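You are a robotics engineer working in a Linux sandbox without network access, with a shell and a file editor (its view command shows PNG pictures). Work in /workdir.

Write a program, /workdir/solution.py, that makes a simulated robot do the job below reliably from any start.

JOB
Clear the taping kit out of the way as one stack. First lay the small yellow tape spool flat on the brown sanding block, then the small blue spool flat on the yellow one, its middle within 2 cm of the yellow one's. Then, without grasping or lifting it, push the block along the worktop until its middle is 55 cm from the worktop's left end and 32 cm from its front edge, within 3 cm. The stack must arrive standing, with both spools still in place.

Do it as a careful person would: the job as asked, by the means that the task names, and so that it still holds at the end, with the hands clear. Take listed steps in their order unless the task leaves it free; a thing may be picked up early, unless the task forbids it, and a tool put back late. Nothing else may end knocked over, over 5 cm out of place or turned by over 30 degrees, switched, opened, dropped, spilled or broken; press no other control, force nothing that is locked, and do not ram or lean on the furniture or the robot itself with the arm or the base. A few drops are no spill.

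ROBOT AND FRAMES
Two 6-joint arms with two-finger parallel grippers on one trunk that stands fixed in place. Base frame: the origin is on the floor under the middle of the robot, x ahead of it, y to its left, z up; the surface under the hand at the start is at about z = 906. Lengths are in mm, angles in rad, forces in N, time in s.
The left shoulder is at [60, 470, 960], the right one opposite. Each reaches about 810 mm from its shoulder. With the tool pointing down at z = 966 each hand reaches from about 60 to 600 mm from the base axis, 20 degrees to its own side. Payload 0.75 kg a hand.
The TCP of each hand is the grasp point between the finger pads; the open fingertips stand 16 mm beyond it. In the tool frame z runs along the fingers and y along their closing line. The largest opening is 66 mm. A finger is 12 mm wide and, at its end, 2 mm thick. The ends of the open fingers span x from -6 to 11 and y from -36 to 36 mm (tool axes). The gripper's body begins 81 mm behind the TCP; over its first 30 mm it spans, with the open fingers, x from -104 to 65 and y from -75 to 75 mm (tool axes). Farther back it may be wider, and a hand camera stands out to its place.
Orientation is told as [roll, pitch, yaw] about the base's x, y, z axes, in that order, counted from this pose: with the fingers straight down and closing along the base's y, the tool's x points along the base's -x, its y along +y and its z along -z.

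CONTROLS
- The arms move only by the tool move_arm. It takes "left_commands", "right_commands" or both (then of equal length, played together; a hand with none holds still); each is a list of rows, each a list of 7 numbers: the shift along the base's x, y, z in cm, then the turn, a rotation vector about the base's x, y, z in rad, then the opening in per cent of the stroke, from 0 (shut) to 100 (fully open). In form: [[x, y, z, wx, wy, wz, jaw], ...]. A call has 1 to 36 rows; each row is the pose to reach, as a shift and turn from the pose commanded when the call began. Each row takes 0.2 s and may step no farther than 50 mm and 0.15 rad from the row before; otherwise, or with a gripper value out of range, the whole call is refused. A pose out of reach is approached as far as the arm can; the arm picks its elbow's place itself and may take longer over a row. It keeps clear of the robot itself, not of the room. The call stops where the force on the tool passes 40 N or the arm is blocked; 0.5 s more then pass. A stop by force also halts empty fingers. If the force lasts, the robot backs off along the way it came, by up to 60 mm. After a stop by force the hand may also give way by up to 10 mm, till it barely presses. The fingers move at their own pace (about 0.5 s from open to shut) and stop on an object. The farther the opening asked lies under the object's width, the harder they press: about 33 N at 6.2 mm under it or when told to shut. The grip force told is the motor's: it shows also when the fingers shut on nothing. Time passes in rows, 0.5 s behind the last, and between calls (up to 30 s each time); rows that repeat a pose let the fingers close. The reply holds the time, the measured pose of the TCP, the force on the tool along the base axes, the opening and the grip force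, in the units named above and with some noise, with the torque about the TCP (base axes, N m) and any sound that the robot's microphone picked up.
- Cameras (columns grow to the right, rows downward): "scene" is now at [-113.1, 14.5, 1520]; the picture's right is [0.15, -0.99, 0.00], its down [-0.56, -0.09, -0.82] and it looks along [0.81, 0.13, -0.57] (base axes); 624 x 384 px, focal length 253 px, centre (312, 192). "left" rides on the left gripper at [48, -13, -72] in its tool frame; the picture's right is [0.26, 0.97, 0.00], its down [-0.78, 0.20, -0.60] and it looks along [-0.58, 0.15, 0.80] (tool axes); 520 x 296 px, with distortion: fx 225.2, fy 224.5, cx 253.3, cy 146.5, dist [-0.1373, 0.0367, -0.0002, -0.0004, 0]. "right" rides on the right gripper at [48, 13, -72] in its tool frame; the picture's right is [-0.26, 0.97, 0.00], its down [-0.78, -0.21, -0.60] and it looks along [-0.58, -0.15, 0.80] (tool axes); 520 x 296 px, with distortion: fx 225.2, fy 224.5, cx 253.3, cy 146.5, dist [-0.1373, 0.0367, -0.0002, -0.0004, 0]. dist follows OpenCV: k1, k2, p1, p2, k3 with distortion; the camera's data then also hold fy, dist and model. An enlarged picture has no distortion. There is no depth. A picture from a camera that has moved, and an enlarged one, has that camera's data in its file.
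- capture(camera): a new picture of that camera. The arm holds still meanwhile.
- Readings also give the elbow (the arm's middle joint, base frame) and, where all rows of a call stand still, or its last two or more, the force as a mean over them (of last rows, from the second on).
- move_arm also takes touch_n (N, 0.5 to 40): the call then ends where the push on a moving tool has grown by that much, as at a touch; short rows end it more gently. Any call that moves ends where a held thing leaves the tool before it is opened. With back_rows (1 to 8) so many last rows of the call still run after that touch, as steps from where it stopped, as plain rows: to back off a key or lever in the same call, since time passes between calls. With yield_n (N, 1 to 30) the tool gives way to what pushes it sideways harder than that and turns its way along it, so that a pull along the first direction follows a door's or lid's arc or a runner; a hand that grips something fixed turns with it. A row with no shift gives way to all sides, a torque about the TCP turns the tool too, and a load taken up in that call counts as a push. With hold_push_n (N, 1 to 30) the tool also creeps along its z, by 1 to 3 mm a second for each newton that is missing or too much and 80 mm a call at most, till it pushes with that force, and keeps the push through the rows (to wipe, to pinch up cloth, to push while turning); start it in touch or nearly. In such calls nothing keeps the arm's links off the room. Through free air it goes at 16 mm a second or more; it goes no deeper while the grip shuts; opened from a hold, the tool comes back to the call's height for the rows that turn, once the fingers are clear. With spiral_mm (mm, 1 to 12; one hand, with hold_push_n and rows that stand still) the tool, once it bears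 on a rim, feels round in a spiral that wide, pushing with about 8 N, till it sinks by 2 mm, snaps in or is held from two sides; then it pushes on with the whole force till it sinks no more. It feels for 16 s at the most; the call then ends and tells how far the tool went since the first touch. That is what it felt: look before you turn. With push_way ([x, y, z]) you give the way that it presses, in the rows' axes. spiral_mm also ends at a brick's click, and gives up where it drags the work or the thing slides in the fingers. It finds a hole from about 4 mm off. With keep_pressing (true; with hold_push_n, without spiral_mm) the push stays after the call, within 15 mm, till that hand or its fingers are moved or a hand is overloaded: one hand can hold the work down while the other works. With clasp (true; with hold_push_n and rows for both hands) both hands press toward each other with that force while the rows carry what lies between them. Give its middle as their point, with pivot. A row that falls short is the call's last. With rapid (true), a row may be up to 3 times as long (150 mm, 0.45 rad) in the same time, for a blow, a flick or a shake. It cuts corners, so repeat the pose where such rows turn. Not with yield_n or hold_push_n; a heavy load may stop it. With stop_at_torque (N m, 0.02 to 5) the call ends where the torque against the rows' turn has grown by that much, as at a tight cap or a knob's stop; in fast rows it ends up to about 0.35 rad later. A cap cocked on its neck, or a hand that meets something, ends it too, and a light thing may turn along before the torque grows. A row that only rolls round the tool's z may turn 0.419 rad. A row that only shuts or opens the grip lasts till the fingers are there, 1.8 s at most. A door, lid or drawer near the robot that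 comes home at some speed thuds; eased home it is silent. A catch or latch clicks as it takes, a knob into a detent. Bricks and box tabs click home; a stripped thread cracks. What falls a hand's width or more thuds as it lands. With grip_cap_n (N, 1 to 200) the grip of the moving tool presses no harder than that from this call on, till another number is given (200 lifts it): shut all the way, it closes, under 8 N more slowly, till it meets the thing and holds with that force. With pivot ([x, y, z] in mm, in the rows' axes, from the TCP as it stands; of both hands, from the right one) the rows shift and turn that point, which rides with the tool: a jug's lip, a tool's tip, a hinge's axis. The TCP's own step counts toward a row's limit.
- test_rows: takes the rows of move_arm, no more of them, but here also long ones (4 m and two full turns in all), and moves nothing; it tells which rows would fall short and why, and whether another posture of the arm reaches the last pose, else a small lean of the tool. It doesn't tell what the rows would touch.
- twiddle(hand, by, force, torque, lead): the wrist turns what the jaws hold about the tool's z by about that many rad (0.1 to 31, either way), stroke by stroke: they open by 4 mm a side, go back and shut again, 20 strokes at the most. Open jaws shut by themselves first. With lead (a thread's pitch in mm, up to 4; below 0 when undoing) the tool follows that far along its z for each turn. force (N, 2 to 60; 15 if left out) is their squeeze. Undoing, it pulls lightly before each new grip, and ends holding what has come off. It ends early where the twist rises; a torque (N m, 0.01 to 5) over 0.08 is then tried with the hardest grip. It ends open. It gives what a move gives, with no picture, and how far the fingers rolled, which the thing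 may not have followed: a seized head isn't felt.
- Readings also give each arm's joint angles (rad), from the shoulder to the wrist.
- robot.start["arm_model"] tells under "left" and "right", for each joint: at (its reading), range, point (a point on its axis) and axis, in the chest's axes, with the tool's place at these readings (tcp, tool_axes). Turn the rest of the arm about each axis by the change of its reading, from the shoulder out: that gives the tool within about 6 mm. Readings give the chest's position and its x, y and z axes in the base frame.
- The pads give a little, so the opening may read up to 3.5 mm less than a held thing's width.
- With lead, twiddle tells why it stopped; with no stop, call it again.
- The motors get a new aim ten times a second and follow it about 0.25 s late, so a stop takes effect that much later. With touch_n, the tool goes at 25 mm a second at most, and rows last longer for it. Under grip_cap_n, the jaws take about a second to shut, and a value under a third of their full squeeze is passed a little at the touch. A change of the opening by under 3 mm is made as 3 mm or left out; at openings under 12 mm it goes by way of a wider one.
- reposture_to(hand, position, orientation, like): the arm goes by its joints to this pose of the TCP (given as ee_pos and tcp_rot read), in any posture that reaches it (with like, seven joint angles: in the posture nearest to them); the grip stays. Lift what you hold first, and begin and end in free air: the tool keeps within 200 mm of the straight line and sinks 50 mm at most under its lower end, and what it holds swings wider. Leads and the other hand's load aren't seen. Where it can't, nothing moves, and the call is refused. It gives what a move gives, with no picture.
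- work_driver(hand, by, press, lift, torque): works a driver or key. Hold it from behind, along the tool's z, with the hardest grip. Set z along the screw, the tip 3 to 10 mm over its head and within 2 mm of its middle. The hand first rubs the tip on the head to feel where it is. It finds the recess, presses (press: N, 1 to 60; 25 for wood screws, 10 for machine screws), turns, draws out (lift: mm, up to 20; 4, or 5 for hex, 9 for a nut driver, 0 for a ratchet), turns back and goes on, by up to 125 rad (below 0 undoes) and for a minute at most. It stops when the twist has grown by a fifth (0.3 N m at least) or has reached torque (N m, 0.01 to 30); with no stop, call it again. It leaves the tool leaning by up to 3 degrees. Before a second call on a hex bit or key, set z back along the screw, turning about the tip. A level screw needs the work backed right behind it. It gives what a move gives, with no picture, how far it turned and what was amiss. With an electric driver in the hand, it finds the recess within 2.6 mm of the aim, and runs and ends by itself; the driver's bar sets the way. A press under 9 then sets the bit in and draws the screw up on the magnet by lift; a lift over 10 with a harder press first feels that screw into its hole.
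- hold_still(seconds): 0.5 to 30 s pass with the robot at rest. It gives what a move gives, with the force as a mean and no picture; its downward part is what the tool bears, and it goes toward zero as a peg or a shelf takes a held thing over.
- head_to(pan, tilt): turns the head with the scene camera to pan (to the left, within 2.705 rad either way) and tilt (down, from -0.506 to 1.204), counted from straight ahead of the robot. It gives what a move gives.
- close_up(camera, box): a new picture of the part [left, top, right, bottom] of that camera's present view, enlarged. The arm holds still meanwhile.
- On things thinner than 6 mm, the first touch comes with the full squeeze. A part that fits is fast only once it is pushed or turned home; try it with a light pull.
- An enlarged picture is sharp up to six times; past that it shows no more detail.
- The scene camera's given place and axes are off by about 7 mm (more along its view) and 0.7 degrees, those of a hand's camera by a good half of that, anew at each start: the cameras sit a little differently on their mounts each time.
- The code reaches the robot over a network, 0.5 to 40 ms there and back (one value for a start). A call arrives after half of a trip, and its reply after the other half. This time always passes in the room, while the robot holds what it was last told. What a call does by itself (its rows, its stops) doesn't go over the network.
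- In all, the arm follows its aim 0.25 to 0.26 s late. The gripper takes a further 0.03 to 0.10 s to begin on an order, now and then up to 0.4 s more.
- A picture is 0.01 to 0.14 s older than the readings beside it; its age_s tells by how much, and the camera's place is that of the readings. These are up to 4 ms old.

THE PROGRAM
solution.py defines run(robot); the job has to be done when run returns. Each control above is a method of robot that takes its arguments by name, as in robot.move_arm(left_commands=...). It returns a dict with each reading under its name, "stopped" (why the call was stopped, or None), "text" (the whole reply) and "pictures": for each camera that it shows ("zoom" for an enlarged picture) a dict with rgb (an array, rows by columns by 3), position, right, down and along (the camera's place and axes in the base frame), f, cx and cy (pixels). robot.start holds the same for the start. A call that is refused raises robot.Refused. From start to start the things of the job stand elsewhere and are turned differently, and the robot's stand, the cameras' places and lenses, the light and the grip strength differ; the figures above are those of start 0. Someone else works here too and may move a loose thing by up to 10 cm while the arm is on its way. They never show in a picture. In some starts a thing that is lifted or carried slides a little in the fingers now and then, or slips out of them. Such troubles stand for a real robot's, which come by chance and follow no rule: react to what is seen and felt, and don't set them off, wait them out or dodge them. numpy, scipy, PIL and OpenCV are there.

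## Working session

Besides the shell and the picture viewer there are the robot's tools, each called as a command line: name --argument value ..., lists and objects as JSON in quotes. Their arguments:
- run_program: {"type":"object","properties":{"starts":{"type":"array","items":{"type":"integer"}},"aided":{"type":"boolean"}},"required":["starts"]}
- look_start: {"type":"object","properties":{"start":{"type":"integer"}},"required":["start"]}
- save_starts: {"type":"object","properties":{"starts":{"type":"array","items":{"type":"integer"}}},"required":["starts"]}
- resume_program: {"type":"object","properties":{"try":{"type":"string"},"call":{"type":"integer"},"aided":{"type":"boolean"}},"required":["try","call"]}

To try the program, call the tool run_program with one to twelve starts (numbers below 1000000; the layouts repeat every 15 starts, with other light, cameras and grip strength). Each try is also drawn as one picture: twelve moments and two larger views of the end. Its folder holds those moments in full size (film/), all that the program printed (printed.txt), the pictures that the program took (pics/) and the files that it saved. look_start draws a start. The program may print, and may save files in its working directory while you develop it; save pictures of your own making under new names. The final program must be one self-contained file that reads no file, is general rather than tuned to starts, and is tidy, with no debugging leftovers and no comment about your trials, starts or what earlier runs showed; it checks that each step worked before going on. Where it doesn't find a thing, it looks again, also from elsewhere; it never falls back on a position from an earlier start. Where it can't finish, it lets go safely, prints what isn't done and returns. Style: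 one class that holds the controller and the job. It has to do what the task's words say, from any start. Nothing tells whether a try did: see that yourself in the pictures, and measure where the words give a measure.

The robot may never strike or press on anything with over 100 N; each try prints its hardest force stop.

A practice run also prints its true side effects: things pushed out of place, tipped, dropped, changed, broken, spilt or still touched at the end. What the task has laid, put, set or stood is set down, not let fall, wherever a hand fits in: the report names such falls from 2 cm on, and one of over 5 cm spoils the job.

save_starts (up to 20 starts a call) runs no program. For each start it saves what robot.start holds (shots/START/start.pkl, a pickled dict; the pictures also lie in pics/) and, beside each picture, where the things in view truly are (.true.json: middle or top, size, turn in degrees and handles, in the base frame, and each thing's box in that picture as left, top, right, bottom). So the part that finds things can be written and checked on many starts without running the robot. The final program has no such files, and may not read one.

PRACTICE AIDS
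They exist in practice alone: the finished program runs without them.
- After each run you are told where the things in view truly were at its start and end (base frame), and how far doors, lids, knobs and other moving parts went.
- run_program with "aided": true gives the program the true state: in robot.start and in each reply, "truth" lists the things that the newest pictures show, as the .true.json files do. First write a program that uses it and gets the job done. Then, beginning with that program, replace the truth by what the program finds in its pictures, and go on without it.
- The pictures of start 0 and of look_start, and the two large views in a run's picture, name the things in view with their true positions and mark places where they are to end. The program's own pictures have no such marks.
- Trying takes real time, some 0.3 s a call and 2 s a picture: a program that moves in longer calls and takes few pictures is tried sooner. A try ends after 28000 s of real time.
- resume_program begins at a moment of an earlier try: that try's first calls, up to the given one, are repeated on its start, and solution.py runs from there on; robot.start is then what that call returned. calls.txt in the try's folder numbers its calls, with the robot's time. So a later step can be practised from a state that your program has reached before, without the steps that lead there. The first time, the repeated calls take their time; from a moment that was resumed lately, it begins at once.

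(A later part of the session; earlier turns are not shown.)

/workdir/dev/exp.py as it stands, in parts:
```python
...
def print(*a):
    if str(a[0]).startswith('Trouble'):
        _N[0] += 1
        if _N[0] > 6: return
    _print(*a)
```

run_program --starts '[136,137,138,139,140,141,142,143,144,145,146,147]'

```text
start 136: the program ran to its end; ended at 193 s after 138 calls; force stops 0; side effects: none; picture: runs/033_start136/film.png
truly, at the start (base frame, mm): thread seal tape spool middle [305.0, -216.0, 913.0], turned 35.0 degrees; sanding block middle [400.0, -100.0, 921.0], turned -90.0 degrees; thread seal tape spool middle [402.0, 110.0, 913.0], turned -60.0 degrees; far left unit top drawer middle [466.0, 141.0, 759.0], slid to 0.0 (shut 0.0, open 420.0); microfibre cloth middle [438.0, -511.0, 922.0], its own corners [[482.0, -439.0, 909.0], [520.0, -534.0, 913.0], [456.0, -631.0, 922.0], [428.0, -465.0, 931.0]], 43% lying open
truly, at the end (base frame, mm): thread seal tape spool middle [549.0, -103.0, 943.0], turned 36.0 degrees; sanding block middle [552.0, -104.0, 921.0], turned -89.0 degrees; thread seal tape spool middle [550.0, -103.0, 958.0], turned -95.0 degrees; microfibre cloth middle [438.0, -511.0, 922.0], its own corners [[482.0, -439.0, 909.0], [520.0, -534.0, 913.0], [456.0, -631.0, 922.0], [428.0, -465.0, 931.0]], 43% lying open; inner left unit top drawer middle [457.0, -535.0, 759.0], slid to 0.0 (shut 0.0, open 420.0)
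truly, parts that move: far left unit top drawer slides from 0 (shut) to 420 (open) mm: 0 at the start, 0 to 0 on the way, 0 at the end; inner left unit top drawer slides from 0 (shut) to 420 (open) mm: 0 at the start, 0 to 0 on the way, 0 at the end; far left unit second drawer slides from 0 (shut) to 420 (open) mm: 0 at the start, 0 to 0 on the way, 0 at the end
Done: the stack stands 560 mm from the left end, 322 mm from the front.

start 137: the program ran to its end; ended at 147 s after 109 calls; force stops 0; side effects: none; picture: runs/033_start137/film.png
truly, at the start (base frame, mm): thread seal tape spool middle [383.0, 19.0, 913.0], turned -144.0 degrees; sanding block middle [450.0, 150.0, 921.0], turned -90.0 degrees; thread seal tape spool middle [406.0, 365.0, 913.0], turned -14.0 degrees; microfibre cloth middle [488.0, -261.0, 922.0], its own corners [[532.0, -189.0, 909.0], [570.0, -284.0, 913.0], [506.0, -381.0, 922.0], [478.0, -215.0, 931.0]], 43% lying open; far left unit top drawer middle [516.0, 391.0, 759.0], slid to 0.0 (shut 0.0, open 420.0)
truly, at the end (base frame, mm): thread seal tape spool middle [593.0, 160.0, 943.0], turned -125.0 degrees; sanding block middle [597.0, 160.0, 921.0], turned -86.0 degrees; thread seal tape spool middle [593.0, 159.0, 958.0], turned -27.0 degrees; microfibre cloth middle [488.0, -261.0, 922.0], its own corners [[532.0, -189.0, 909.0], [570.0, -284.0, 913.0], [506.0, -381.0, 922.0], [478.0, -215.0, 931.0]], 43% lying open
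truly, parts that move: far left unit top drawer slides from 0 (shut) to 420 (open) mm: 0 at the start, 0 to 0 on the way, 0 at the end; inner left unit top drawer slides from 0 (shut) to 420 (open) mm: 0 at the start, 0 to 0 on the way, 0 at the end; far left unit second drawer slides from 0 (shut) to 420 (open) mm: 0 at the start, 0 to 0 on the way, 0 at the end
Done: the stack stands 546 mm from the left end, 320 mm from the front.

start 138: the program ran to its end; ended at 159 s after 110 calls; force stops 0; side effects: none; picture: runs/033_start138/film.png
truly, at the start (base frame, mm): thread seal tape spool middle [334.0, 7.0, 913.0], turned -92.0 degrees; sanding block middle [450.0, 100.0, 921.0], turned -90.0 degrees; thread seal tape spool middle [477.0, 246.0, 913.0], turned 138.0 degrees; microfibre cloth middle [488.0, -311.0, 922.0], its own corners [[532.0, -239.0, 909.0], [570.0, -334.0, 913.0], [506.0, -431.0, 922.0], [478.0, -265.0, 931.0]], 43% lying open; far left unit top drawer middle [516.0, 341.0, 759.0], slid to 0.0 (shut 0.0, open 420.0)
truly, at the end (base frame, mm): thread seal tape spool middle [595.0, 106.0, 943.0], turned -73.0 degrees; sanding block middle [599.0, 107.0, 921.0], turned -86.0 degrees; thread seal tape spool middle [594.0, 106.0, 958.0], turned 127.0 degrees; microfibre cloth middle [488.0, -311.0, 922.0], its own corners [[532.0, -239.0, 909.0], [570.0, -334.0, 913.0], [506.0, -431.0, 922.0], [478.0, -265.0, 931.0]], 43% lying open
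truly, parts that move: far left unit top drawer slides from 0 (shut) to 420 (open) mm: 0 at the start, 0 to 0 on the way, 0 at the end; inner left unit top drawer slides from 0 (shut) to 420 (open) mm: 0 at the start, 0 to 0 on the way, 0 at the end; far left unit second drawer slides from 0 (shut) to 420 (open) mm: 0 at the start, 0 to 0 on the way, 0 at the end
Done: the stack stands 550 mm from the left end, 321 mm from the front.

start 139: the program ran to its end; ended at 154 s after 110 calls; force stops 0; side effects: none; picture: runs/033_start139/film.png
truly, at the start (base frame, mm): thread seal tape spool middle [466.0, 16.0, 913.0], turned -140.0 degrees; sanding block middle [500.0, 150.0, 921.0], turned -90.0 degrees; thread seal tape spool middle [477.0, 332.0, 913.0], turned -114.0 degrees; microfibre cloth middle [538.0, -261.0, 922.0], its own corners [[582.0, -189.0, 909.0], [620.0, -284.0, 913.0], [556.0, -381.0, 922.0], [528.0, -215.0, 931.0]], 43% lying open; far left unit top drawer middle [566.0, 391.0, 759.0], slid to 0.0 (shut 0.0, open 420.0)
truly, at the end (base frame, mm): thread seal tape spool middle [645.0, 157.0, 943.0], turned -126.0 degrees; sanding block middle [647.0, 156.0, 921.0], turned -87.0 degrees; thread seal tape spool middle [646.0, 157.0, 958.0], turned -132.0 degrees; microfibre cloth middle [538.0, -261.0, 922.0], its own corners [[582.0, -189.0, 909.0], [620.0, -284.0, 913.0], [556.0, -381.0, 922.0], [528.0, -215.0, 931.0]], 43% lying open
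truly, parts that move: far left unit top drawer slides from 0 (shut) to 420 (open) mm: 0 at the start, 0 to 0 on the way, 0 at the end; inner left unit top drawer slides from 0 (shut) to 420 (open) mm: 0 at the start, 0 to 0 on the way, 0 at the end; far left unit second drawer slides from 0 (shut) to 420 (open) mm: 0 at the start, 0 to 0 on the way, 0 at the end
Done: the stack stands 549 mm from the left end, 320 mm from the front.

start 140: the program ran to its end; ended at 194 s after 134 calls; force stops 0; side effects: none; picture: runs/033_start140/film.png
truly, at the start (base frame, mm): thread seal tape spool middle [351.0, -162.0, 913.0], turned -1.0 degrees; sanding block middle [400.0, 100.0, 921.0], turned -90.0 degrees; thread seal tape spool middle [362.0, 288.0, 913.0], turned 120.0 degrees; microfibre cloth middle [438.0, -311.0, 922.0], its own corners [[482.0, -239.0, 909.0], [520.0, -334.0, 913.0], [456.0, -431.0, 922.0], [428.0, -265.0, 931.0]], 43% lying open; far left unit top drawer middle [466.0, 341.0, 759.0], slid to 0.0 (shut 0.0, open 420.0)
truly, at the end (base frame, mm): thread seal tape spool middle [549.0, 109.0, 943.0], turned 43.0 degrees; sanding block middle [550.0, 108.0, 921.0], turned -85.0 degrees; thread seal tape spool middle [550.0, 109.0, 958.0], turned 105.0 degrees; microfibre cloth middle [438.0, -311.0, 922.0], its own corners [[482.0, -239.0, 909.0], [520.0, -334.0, 913.0], [456.0, -431.0, 922.0], [428.0, -265.0, 931.0]], 43% lying open
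truly, parts that move: far left unit top drawer slides from 0 (shut) to 420 (open) mm: 0 at the start, 0 to 0 on the way, 0 at the end; inner left unit top drawer slides from 0 (shut) to 420 (open) mm: 0 at the start, 0 to 0 on the way, 0 at the end; inner left unit second drawer slides from 0 (shut) to 420 (open) mm: 0 at the start, 0 to 0 on the way, 0 at the end; far left unit second drawer slides from 0 (shut) to 420 (open) mm: 0 at the start, 0 to 0 on the way, 0 at the end
Done: the stack stands 548 mm from the left end, 322 mm from the front.

start 141: the program ran to its end; ended at 148 s after 110 calls; force stops 0; side effects: none; picture: runs/033_start141/film.png
truly, at the start (base frame, mm): thread seal tape spool middle [495.0, 53.0, 913.0], turned -103.0 degrees; sanding block middle [450.0, 200.0, 921.0], turned -90.0 degrees; thread seal tape spool middle [367.0, 346.0, 913.0], turned -140.0 degrees; far left unit top drawer middle [516.0, 441.0, 759.0], slid to 0.0 (shut 0.0, open 420.0); microfibre cloth middle [488.0, -211.0, 922.0], its own corners [[532.0, -139.0, 909.0], [570.0, -234.0, 913.0], [506.0, -331.0, 922.0], [478.0, -165.0, 931.0]], 43% lying open; tool box left catch middle [592.0, -738.0, 1028.0], turned to 0.0 degrees (shut 0.0, open 100.0)
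truly, at the end (base frame, mm): thread seal tape spool middle [598.0, 214.0, 943.0], turned -89.0 degrees; sanding block middle [600.0, 211.0, 921.0], turned -85.0 degrees; thread seal tape spool middle [599.0, 214.0, 958.0], turned -152.0 degrees; microfibre cloth middle [488.0, -211.0, 922.0], its own corners [[532.0, -139.0, 909.0], [570.0, -234.0, 913.0], [506.0, -331.0, 922.0], [478.0, -165.0, 931.0]], 43% lying open
truly, parts that move: far left unit top drawer slides from 0 (shut) to 420 (open) mm: 0 at the start, 0 to 0 on the way, 0 at the end; tool box left catch turns from 0 (shut) to 100 (open) degrees: 0 at the start, 0 to 0 on the way, 0 at the end; inner left unit top drawer slides from 0 (shut) to 420 (open) mm: 0 at the start, 0 to 0 on the way, 0 at the end; far left unit second drawer slides from 0 (shut) to 420 (open) mm: 0 at the start, 0 to 0 on the way, 0 at the end
Done: the stack stands 546 mm from the left end, 322 mm from the front.

start 142: the program ran to its end; ended at 154 s after 111 calls; force stops 0; side effects: none; picture: runs/033_start142/film.png
truly, at the start (base frame, mm): thread seal tape spool middle [299.0, -142.0, 913.0], turned 27.0 degrees; sanding block middle [400.0, -100.0, 921.0], turned -90.0 degrees; thread seal tape spool middle [297.0, 102.0, 913.0], turned 126.0 degrees; microfibre cloth middle [438.0, -511.0, 922.0], its own corners [[482.0, -439.0, 909.0], [520.0, -534.0, 913.0], [456.0, -631.0, 922.0], [428.0, -465.0, 931.0]], 43% lying open; far left unit top drawer middle [466.0, 141.0, 759.0], slid to 0.0 (shut 0.0, open 420.0)
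truly, at the end (base frame, mm): thread seal tape spool middle [547.0, -98.0, 943.0], turned 24.0 degrees; sanding block middle [551.0, -97.0, 921.0], turned -88.0 degrees; thread seal tape spool middle [549.0, -102.0, 958.0], turned 110.0 degrees; microfibre cloth middle [438.0, -511.0, 922.0], its own corners [[482.0, -439.0, 909.0], [520.0, -534.0, 913.0], [456.0, -631.0, 922.0], [428.0, -465.0, 931.0]], 43% lying open; inner left unit top drawer middle [457.0, -535.0, 759.0], slid to 0.0 (shut 0.0, open 420.0)
truly, parts that move: far left unit top drawer slides from 0 (shut) to 420 (open) mm: 0 at the start, 0 to 0 on the way, 0 at the end; inner left unit top drawer slides from 0 (shut) to 420 (open) mm: 0 at the start, 0 to 0 on the way, 0 at the end; far left unit second drawer slides from 0 (shut) to 420 (open) mm: 0 at the start, 0 to 0 on the way, 0 at the end
Done: the stack stands 554 mm from the left end, 322 mm from the front.

start 143: the program ran to its end; ended at 191 s after 130 calls; force stops 0; side effects: none; picture: runs/033_start143/film.png
truly, at the start (base frame, mm): thread seal tape spool middle [470.0, -180.0, 913.0], turned -63.0 degrees; sanding block middle [450.0, 100.0, 921.0], turned -90.0 degrees; thread seal tape spool middle [377.0, 379.0, 913.0], turned -70.0 degrees; tool box left catch middle [592.0, -838.0, 1028.0], turned to 0.0 degrees (shut 0.0, open 100.0); far left unit top drawer middle [516.0, 341.0, 759.0], slid to 0.0 (shut 0.0, open 420.0); microfibre cloth middle [488.0, -311.0, 922.0], its own corners [[532.0, -239.0, 909.0], [570.0, -334.0, 913.0], [506.0, -431.0, 922.0], [478.0, -265.0, 931.0]], 43% lying open; tool box lid middle [708.0, -950.0, 1073.0], turned to -0.0 degrees (shut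 0.0, open 105.0)
truly, at the end (base frame, mm): thread seal tape spool middle [597.0, 115.0, 943.0], turned -65.0 degrees; sanding block middle [600.0, 112.0, 921.0], turned -83.0 degrees; thread seal tape spool middle [597.0, 116.0, 958.0], turned -91.0 degrees; microfibre cloth middle [488.0, -311.0, 922.0], its own corners [[532.0, -239.0, 909.0], [570.0, -334.0, 913.0], [506.0, -431.0, 922.0], [478.0, -265.0, 931.0]], 43% lying open
truly, parts that move: tool box left catch turns from 0 (shut) to 100 (open) degrees: 0 at the start, 0 to 0 on the way, 0 at the end; far left unit top drawer slides from 0 (shut) to 420 (open) mm: 0 at the start, 0 to 0 on the way, 0 at the end; tool box lid turns from 0 (shut) to 105 (open) degrees: -0 at the start, -0 to -0 on the way, -0 at the end; inner left unit top drawer slides from 0 (shut) to 420 (open) mm: 0 at the start, 0 to 0 on the way, 0 at the end; inner left unit second drawer slides from 0 (shut) to 420 (open) mm: 0 at the start, 0 to 0 on the way, 0 at the end; far left unit second drawer slides from 0 (shut) to 420 (open) mm: 0 at the start, 0 to 0 on the way, 0 at the end
Done: the stack stands 544 mm from the left end, 322 mm from the front.

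start 144: the program ran to its end; ended at 143 s after 110 calls; force stops 0; side effects: none; picture: runs/033_start144/film.png
truly, at the start (base frame, mm): thread seal tape spool middle [289.0, -435.0, 913.0], turned 37.0 degrees; sanding block middle [400.0, -200.0, 921.0], turned -90.0 degrees; thread seal tape spool middle [434.0, -29.0, 913.0], turned 78.0 degrees; microfibre cloth middle [438.0, -611.0, 922.0], its own corners [[482.0, -539.0, 909.0], [520.0, -634.0, 913.0], [456.0, -731.0, 922.0], [428.0, -565.0, 931.0]], 43% lying open
truly, at the end (base frame, mm): thread seal tape spool middle [546.0, -202.0, 943.0], turned 68.0 degrees; sanding block middle [548.0, -202.0, 921.0], turned -90.0 degrees; thread seal tape spool middle [546.0, -204.0, 958.0], turned 69.0 degrees; microfibre cloth middle [438.0, -611.0, 922.0], its own corners [[482.0, -539.0, 909.0], [520.0, -634.0, 913.0], [456.0, -731.0, 922.0], [428.0, -565.0, 931.0]], 43% lying open
truly, parts that move: inner left unit top drawer slides from 0 (shut) to 420 (open) mm: 0 at the start, 0 to 0 on the way, 0 at the end; far left unit top drawer slides from 0 (shut) to 420 (open) mm: 0 at the start, 0 to 0 on the way, 0 at the end; far left unit second drawer slides from 0 (shut) to 420 (open) mm: 0 at the start, 0 to 0 on the way, 0 at the end
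Done: the stack stands 560 mm from the left end, 319 mm from the front.

start 145: the program ran to its end; ended at 205 s after 141 calls; force stops 0; side effects: none; picture: runs/033_start145/film.png
truly, at the start (base frame, mm): thread seal tape spool middle [461.0, -113.0, 913.0], turned -152.0 degrees; sanding block middle [400.0, 100.0, 921.0], turned -90.0 degrees; thread seal tape spool middle [281.0, 158.0, 913.0], turned -149.0 degrees; microfibre cloth middle [438.0, -311.0, 922.0], its own corners [[482.0, -239.0, 909.0], [520.0, -334.0, 913.0], [456.0, -431.0, 922.0], [428.0, -265.0, 931.0]], 43% lying open; far left unit top drawer middle [466.0, 341.0, 759.0], slid to 0.0 (shut 0.0, open 420.0)
truly, at the end (base frame, mm): thread seal tape spool middle [546.0, 103.0, 943.0], turned -111.0 degrees; sanding block middle [548.0, 103.0, 921.0], turned -87.0 degrees; thread seal tape spool middle [546.0, 103.0, 958.0], turned -139.0 degrees; microfibre cloth middle [438.0, -311.0, 922.0], its own corners [[482.0, -239.0, 909.0], [520.0, -334.0, 913.0], [456.0, -431.0, 922.0], [428.0, -265.0, 931.0]], 43% lying open
truly, parts that move: far left unit top drawer slides from 0 (shut) to 420 (open) mm: 0 at the start, 0 to 0 on the way, 0 at the end; inner left unit top drawer slides from 0 (shut) to 420 (open) mm: 0 at the start, 0 to 0 on the way, 0 at the end; inner left unit second drawer slides from 0 (shut) to 420 (open) mm: 0 at the start, 0 to 0 on the way, 0 at the end; far left unit second drawer slides from 0 (shut) to 420 (open) mm: 0 at the start, 0 to 0 on the way, 0 at the end
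Done: the stack stands 554 mm from the left end, 320 mm from the front.

start 146: the program ran to its end; ended at 164 s after 114 calls; force stops 0; side effects: none; picture: runs/033_start146/film.png
truly, at the start (base frame, mm): thread seal tape spool middle [408.0, -74.0, 913.0], turned 17.0 degrees; sanding block middle [500.0, 150.0, 921.0], turned -90.0 degrees; thread seal tape spool middle [401.0, 173.0, 913.0], turned 157.0 degrees; microfibre cloth middle [538.0, -261.0, 922.0], its own corners [[582.0, -189.0, 909.0], [620.0, -284.0, 913.0], [556.0, -381.0, 922.0], [528.0, -215.0, 931.0]], 43% lying open; far left unit top drawer middle [566.0, 391.0, 759.0], slid to 0.0 (shut 0.0, open 420.0)
truly, at the end (base frame, mm): thread seal tape spool middle [644.0, 155.0, 943.0], turned 48.0 degrees; sanding block middle [646.0, 157.0, 921.0], turned -80.0 degrees; thread seal tape spool middle [646.0, 153.0, 958.0], turned 171.0 degrees; microfibre cloth middle [538.0, -261.0, 922.0], its own corners [[582.0, -189.0, 909.0], [620.0, -284.0, 913.0], [556.0, -381.0, 922.0], [528.0, -215.0, 931.0]], 43% lying open
truly, parts that move: far left unit top drawer slides from 0 (shut) to 420 (open) mm: 0 at the start, 0 to 0 on the way, 0 at the end; inner left unit top drawer slides from 0 (shut) to 420 (open) mm: 0 at the start, 0 to 0 on the way, 0 at the end; far left unit second drawer slides from 0 (shut) to 420 (open) mm: 0 at the start, 0 to 0 on the way, 0 at the end
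Done: the stack stands 549 mm from the left end, 319 mm from the front.

start 147: the program ran to its end; ended at 202 s after 136 calls; force stops 0; side effects: none; picture: runs/033_start147/film.png
truly, at the start (base frame, mm): thread seal tape spool middle [425.0, -99.0, 913.0], turned -98.0 degrees; sanding block middle [450.0, 150.0, 921.0], turned -90.0 degrees; thread seal tape spool middle [382.0, 338.0, 913.0], turned 154.0 degrees; microfibre cloth middle [488.0, -261.0, 922.0], its own corners [[532.0, -189.0, 909.0], [570.0, -284.0, 913.0], [506.0, -381.0, 922.0], [478.0, -215.0, 931.0]], 43% lying open; far left unit top drawer middle [516.0, 391.0, 759.0], slid to 0.0 (shut 0.0, open 420.0)
truly, at the end (base frame, mm): thread seal tape spool middle [598.0, 160.0, 943.0], turned -62.0 degrees; sanding block middle [602.0, 158.0, 921.0], turned -87.0 degrees; thread seal tape spool middle [601.0, 159.0, 958.0], turned 139.0 degrees; microfibre cloth middle [488.0, -261.0, 922.0], its own corners [[532.0, -189.0, 909.0], [570.0, -284.0, 913.0], [506.0, -381.0, 922.0], [478.0, -215.0, 931.0]], 43% lying open
truly, parts that move: far left unit top drawer slides from 0 (shut) to 420 (open) mm: 0 at the start, 0 to 0 on the way, 0 at the end; inner left unit top drawer slides from 0 (shut) to 420 (open) mm: 0 at the start, 0 to 0 on the way, 0 at the end; inner left unit second drawer slides from 0 (shut) to 420 (open) mm: 0 at the start, 0 to 0 on the way, 0 at the end; far left unit second drawer slides from 0 (shut) to 420 (open) mm: 0 at the start, 0 to 0 on the way, 0 at the end
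Done: the stack stands 547 mm from the left end, 323 mm from the front.
```

```bash
cd /workdir && python3 - <<'E'
import numpy as np
# start: block at start, block at end, yellow at end, blue at end (true positions from the run reports)
R={124:((500,150),(648,158),(644,158),(645,159)),125:((400,100),(550,109),(548,111),(549,110)),126:((450,200),(599,204),(594,203),(596,203)),
127:((400,-100),(548,-99),(546,-97),(548,-98)),128:((450,100),(598,113),(595,114),(597,113)),129:((400,-200),(550,-202),(548,-201),(549,-201)),
130:((400,100),(549,112),(547,113),(548,114)),131:((500,150),(648,165),(644,167),(645,168)),132:((450,150),(598,159),(595,160),(596,160)),
133:((450,150),(600,157),(597,158),(599,157)),134:((400,150),(549,156),(545,157),(543,158)),135:((450,150),(598,160),(595,160),(596,159)),
136:((400,-100),(552,-104),(549,-103),(550,-103)),137:((450,150),(597,160),(593,160),(593,159)),138:((450,100),(599,107),(595,106),(594,106)),
139:((500,150),(647,156),(645,157),(646,157)),140:((400,100),(550,108),(549,109),(550,109)),141:((450,200),(600,211),(598,214),(599,214)),
142:((400,-100),(551,-97),(547,-98),(549,-102)),143:((450,100),(600,112),(597,115),(597,116)),144:((400,-200),(548,-202),(546,-202),(546,-204)),
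145:((400,100),(548,103),(546,103),(546,103)),146:((500,150),(646,157),(644,155),(646,153)),147:((450,150),(602,158),(598,160),(601,159))}
A=np.array(list(R.values()),float); n=lambda v:np.linalg.norm(v,axis=1)
print(len(A),"block miss max %.1f mean %.1f"%(n(A[:,1]-A[:,0]-(150,0)).max(),n(A[:,1]-A[:,0]-(150,0)).mean()),"| yellow-block max %.1f"%n(A[:,2]-A[:,1]).max(),"| blue-yellow max %.1f"%n(A[:,3]-A[:,2]).max())
E
cmp solution.py runs/033_start147/solution.py && echo same file; grep -l Trouble runs/03[23]_start*/printed.txt; grep -nE "open\(|pickle|truth|imwrite|np\.load|np\.save" solution.py
```

```text
24 block miss max 15.1 mean 7.7 | yellow-block max 5.1 | blue-yellow max 4.5
same file
```

View /workdir/runs/033_start144/film.png

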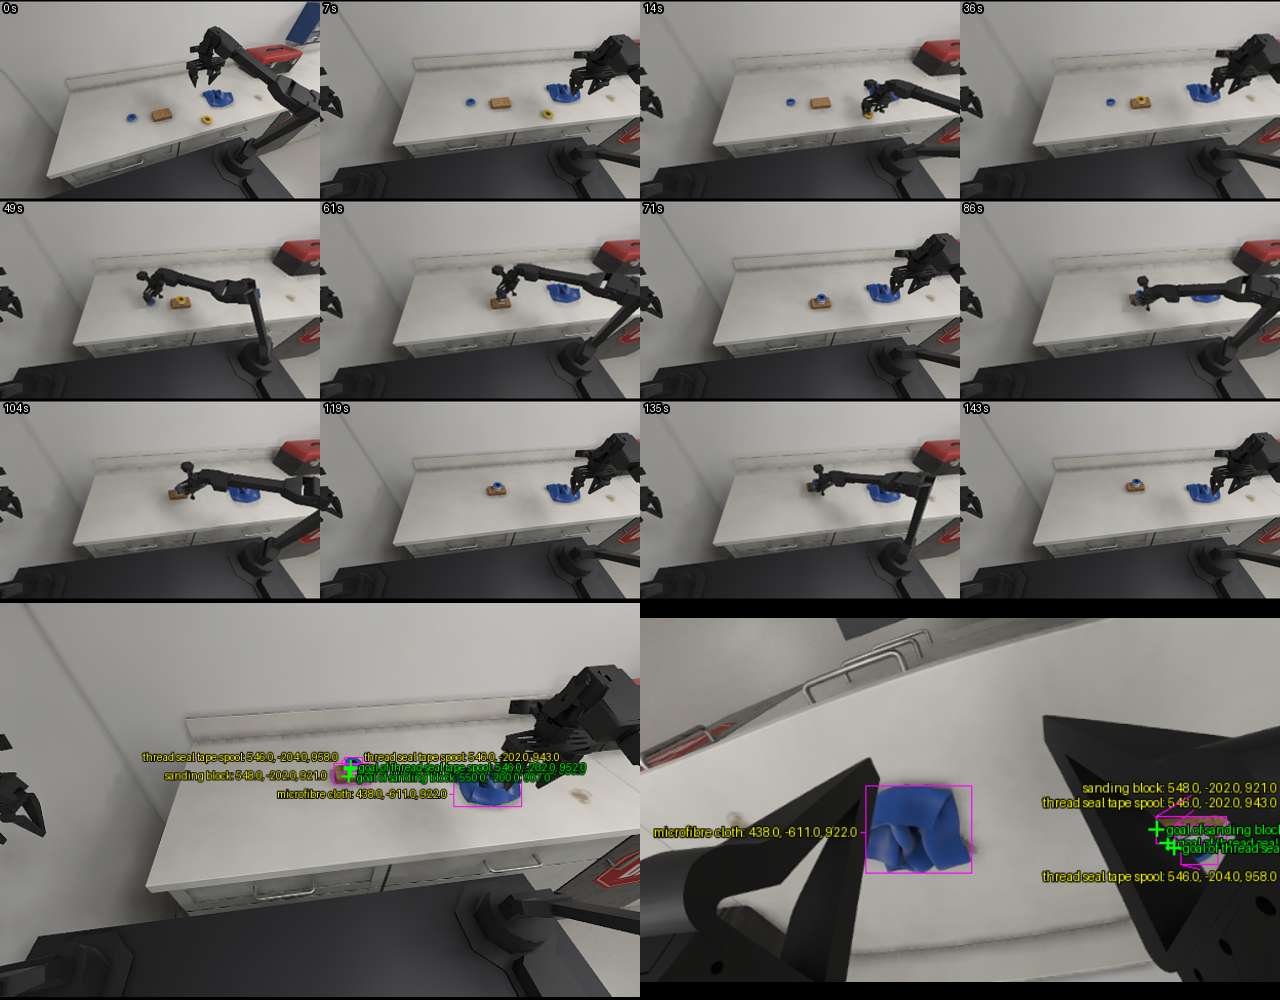

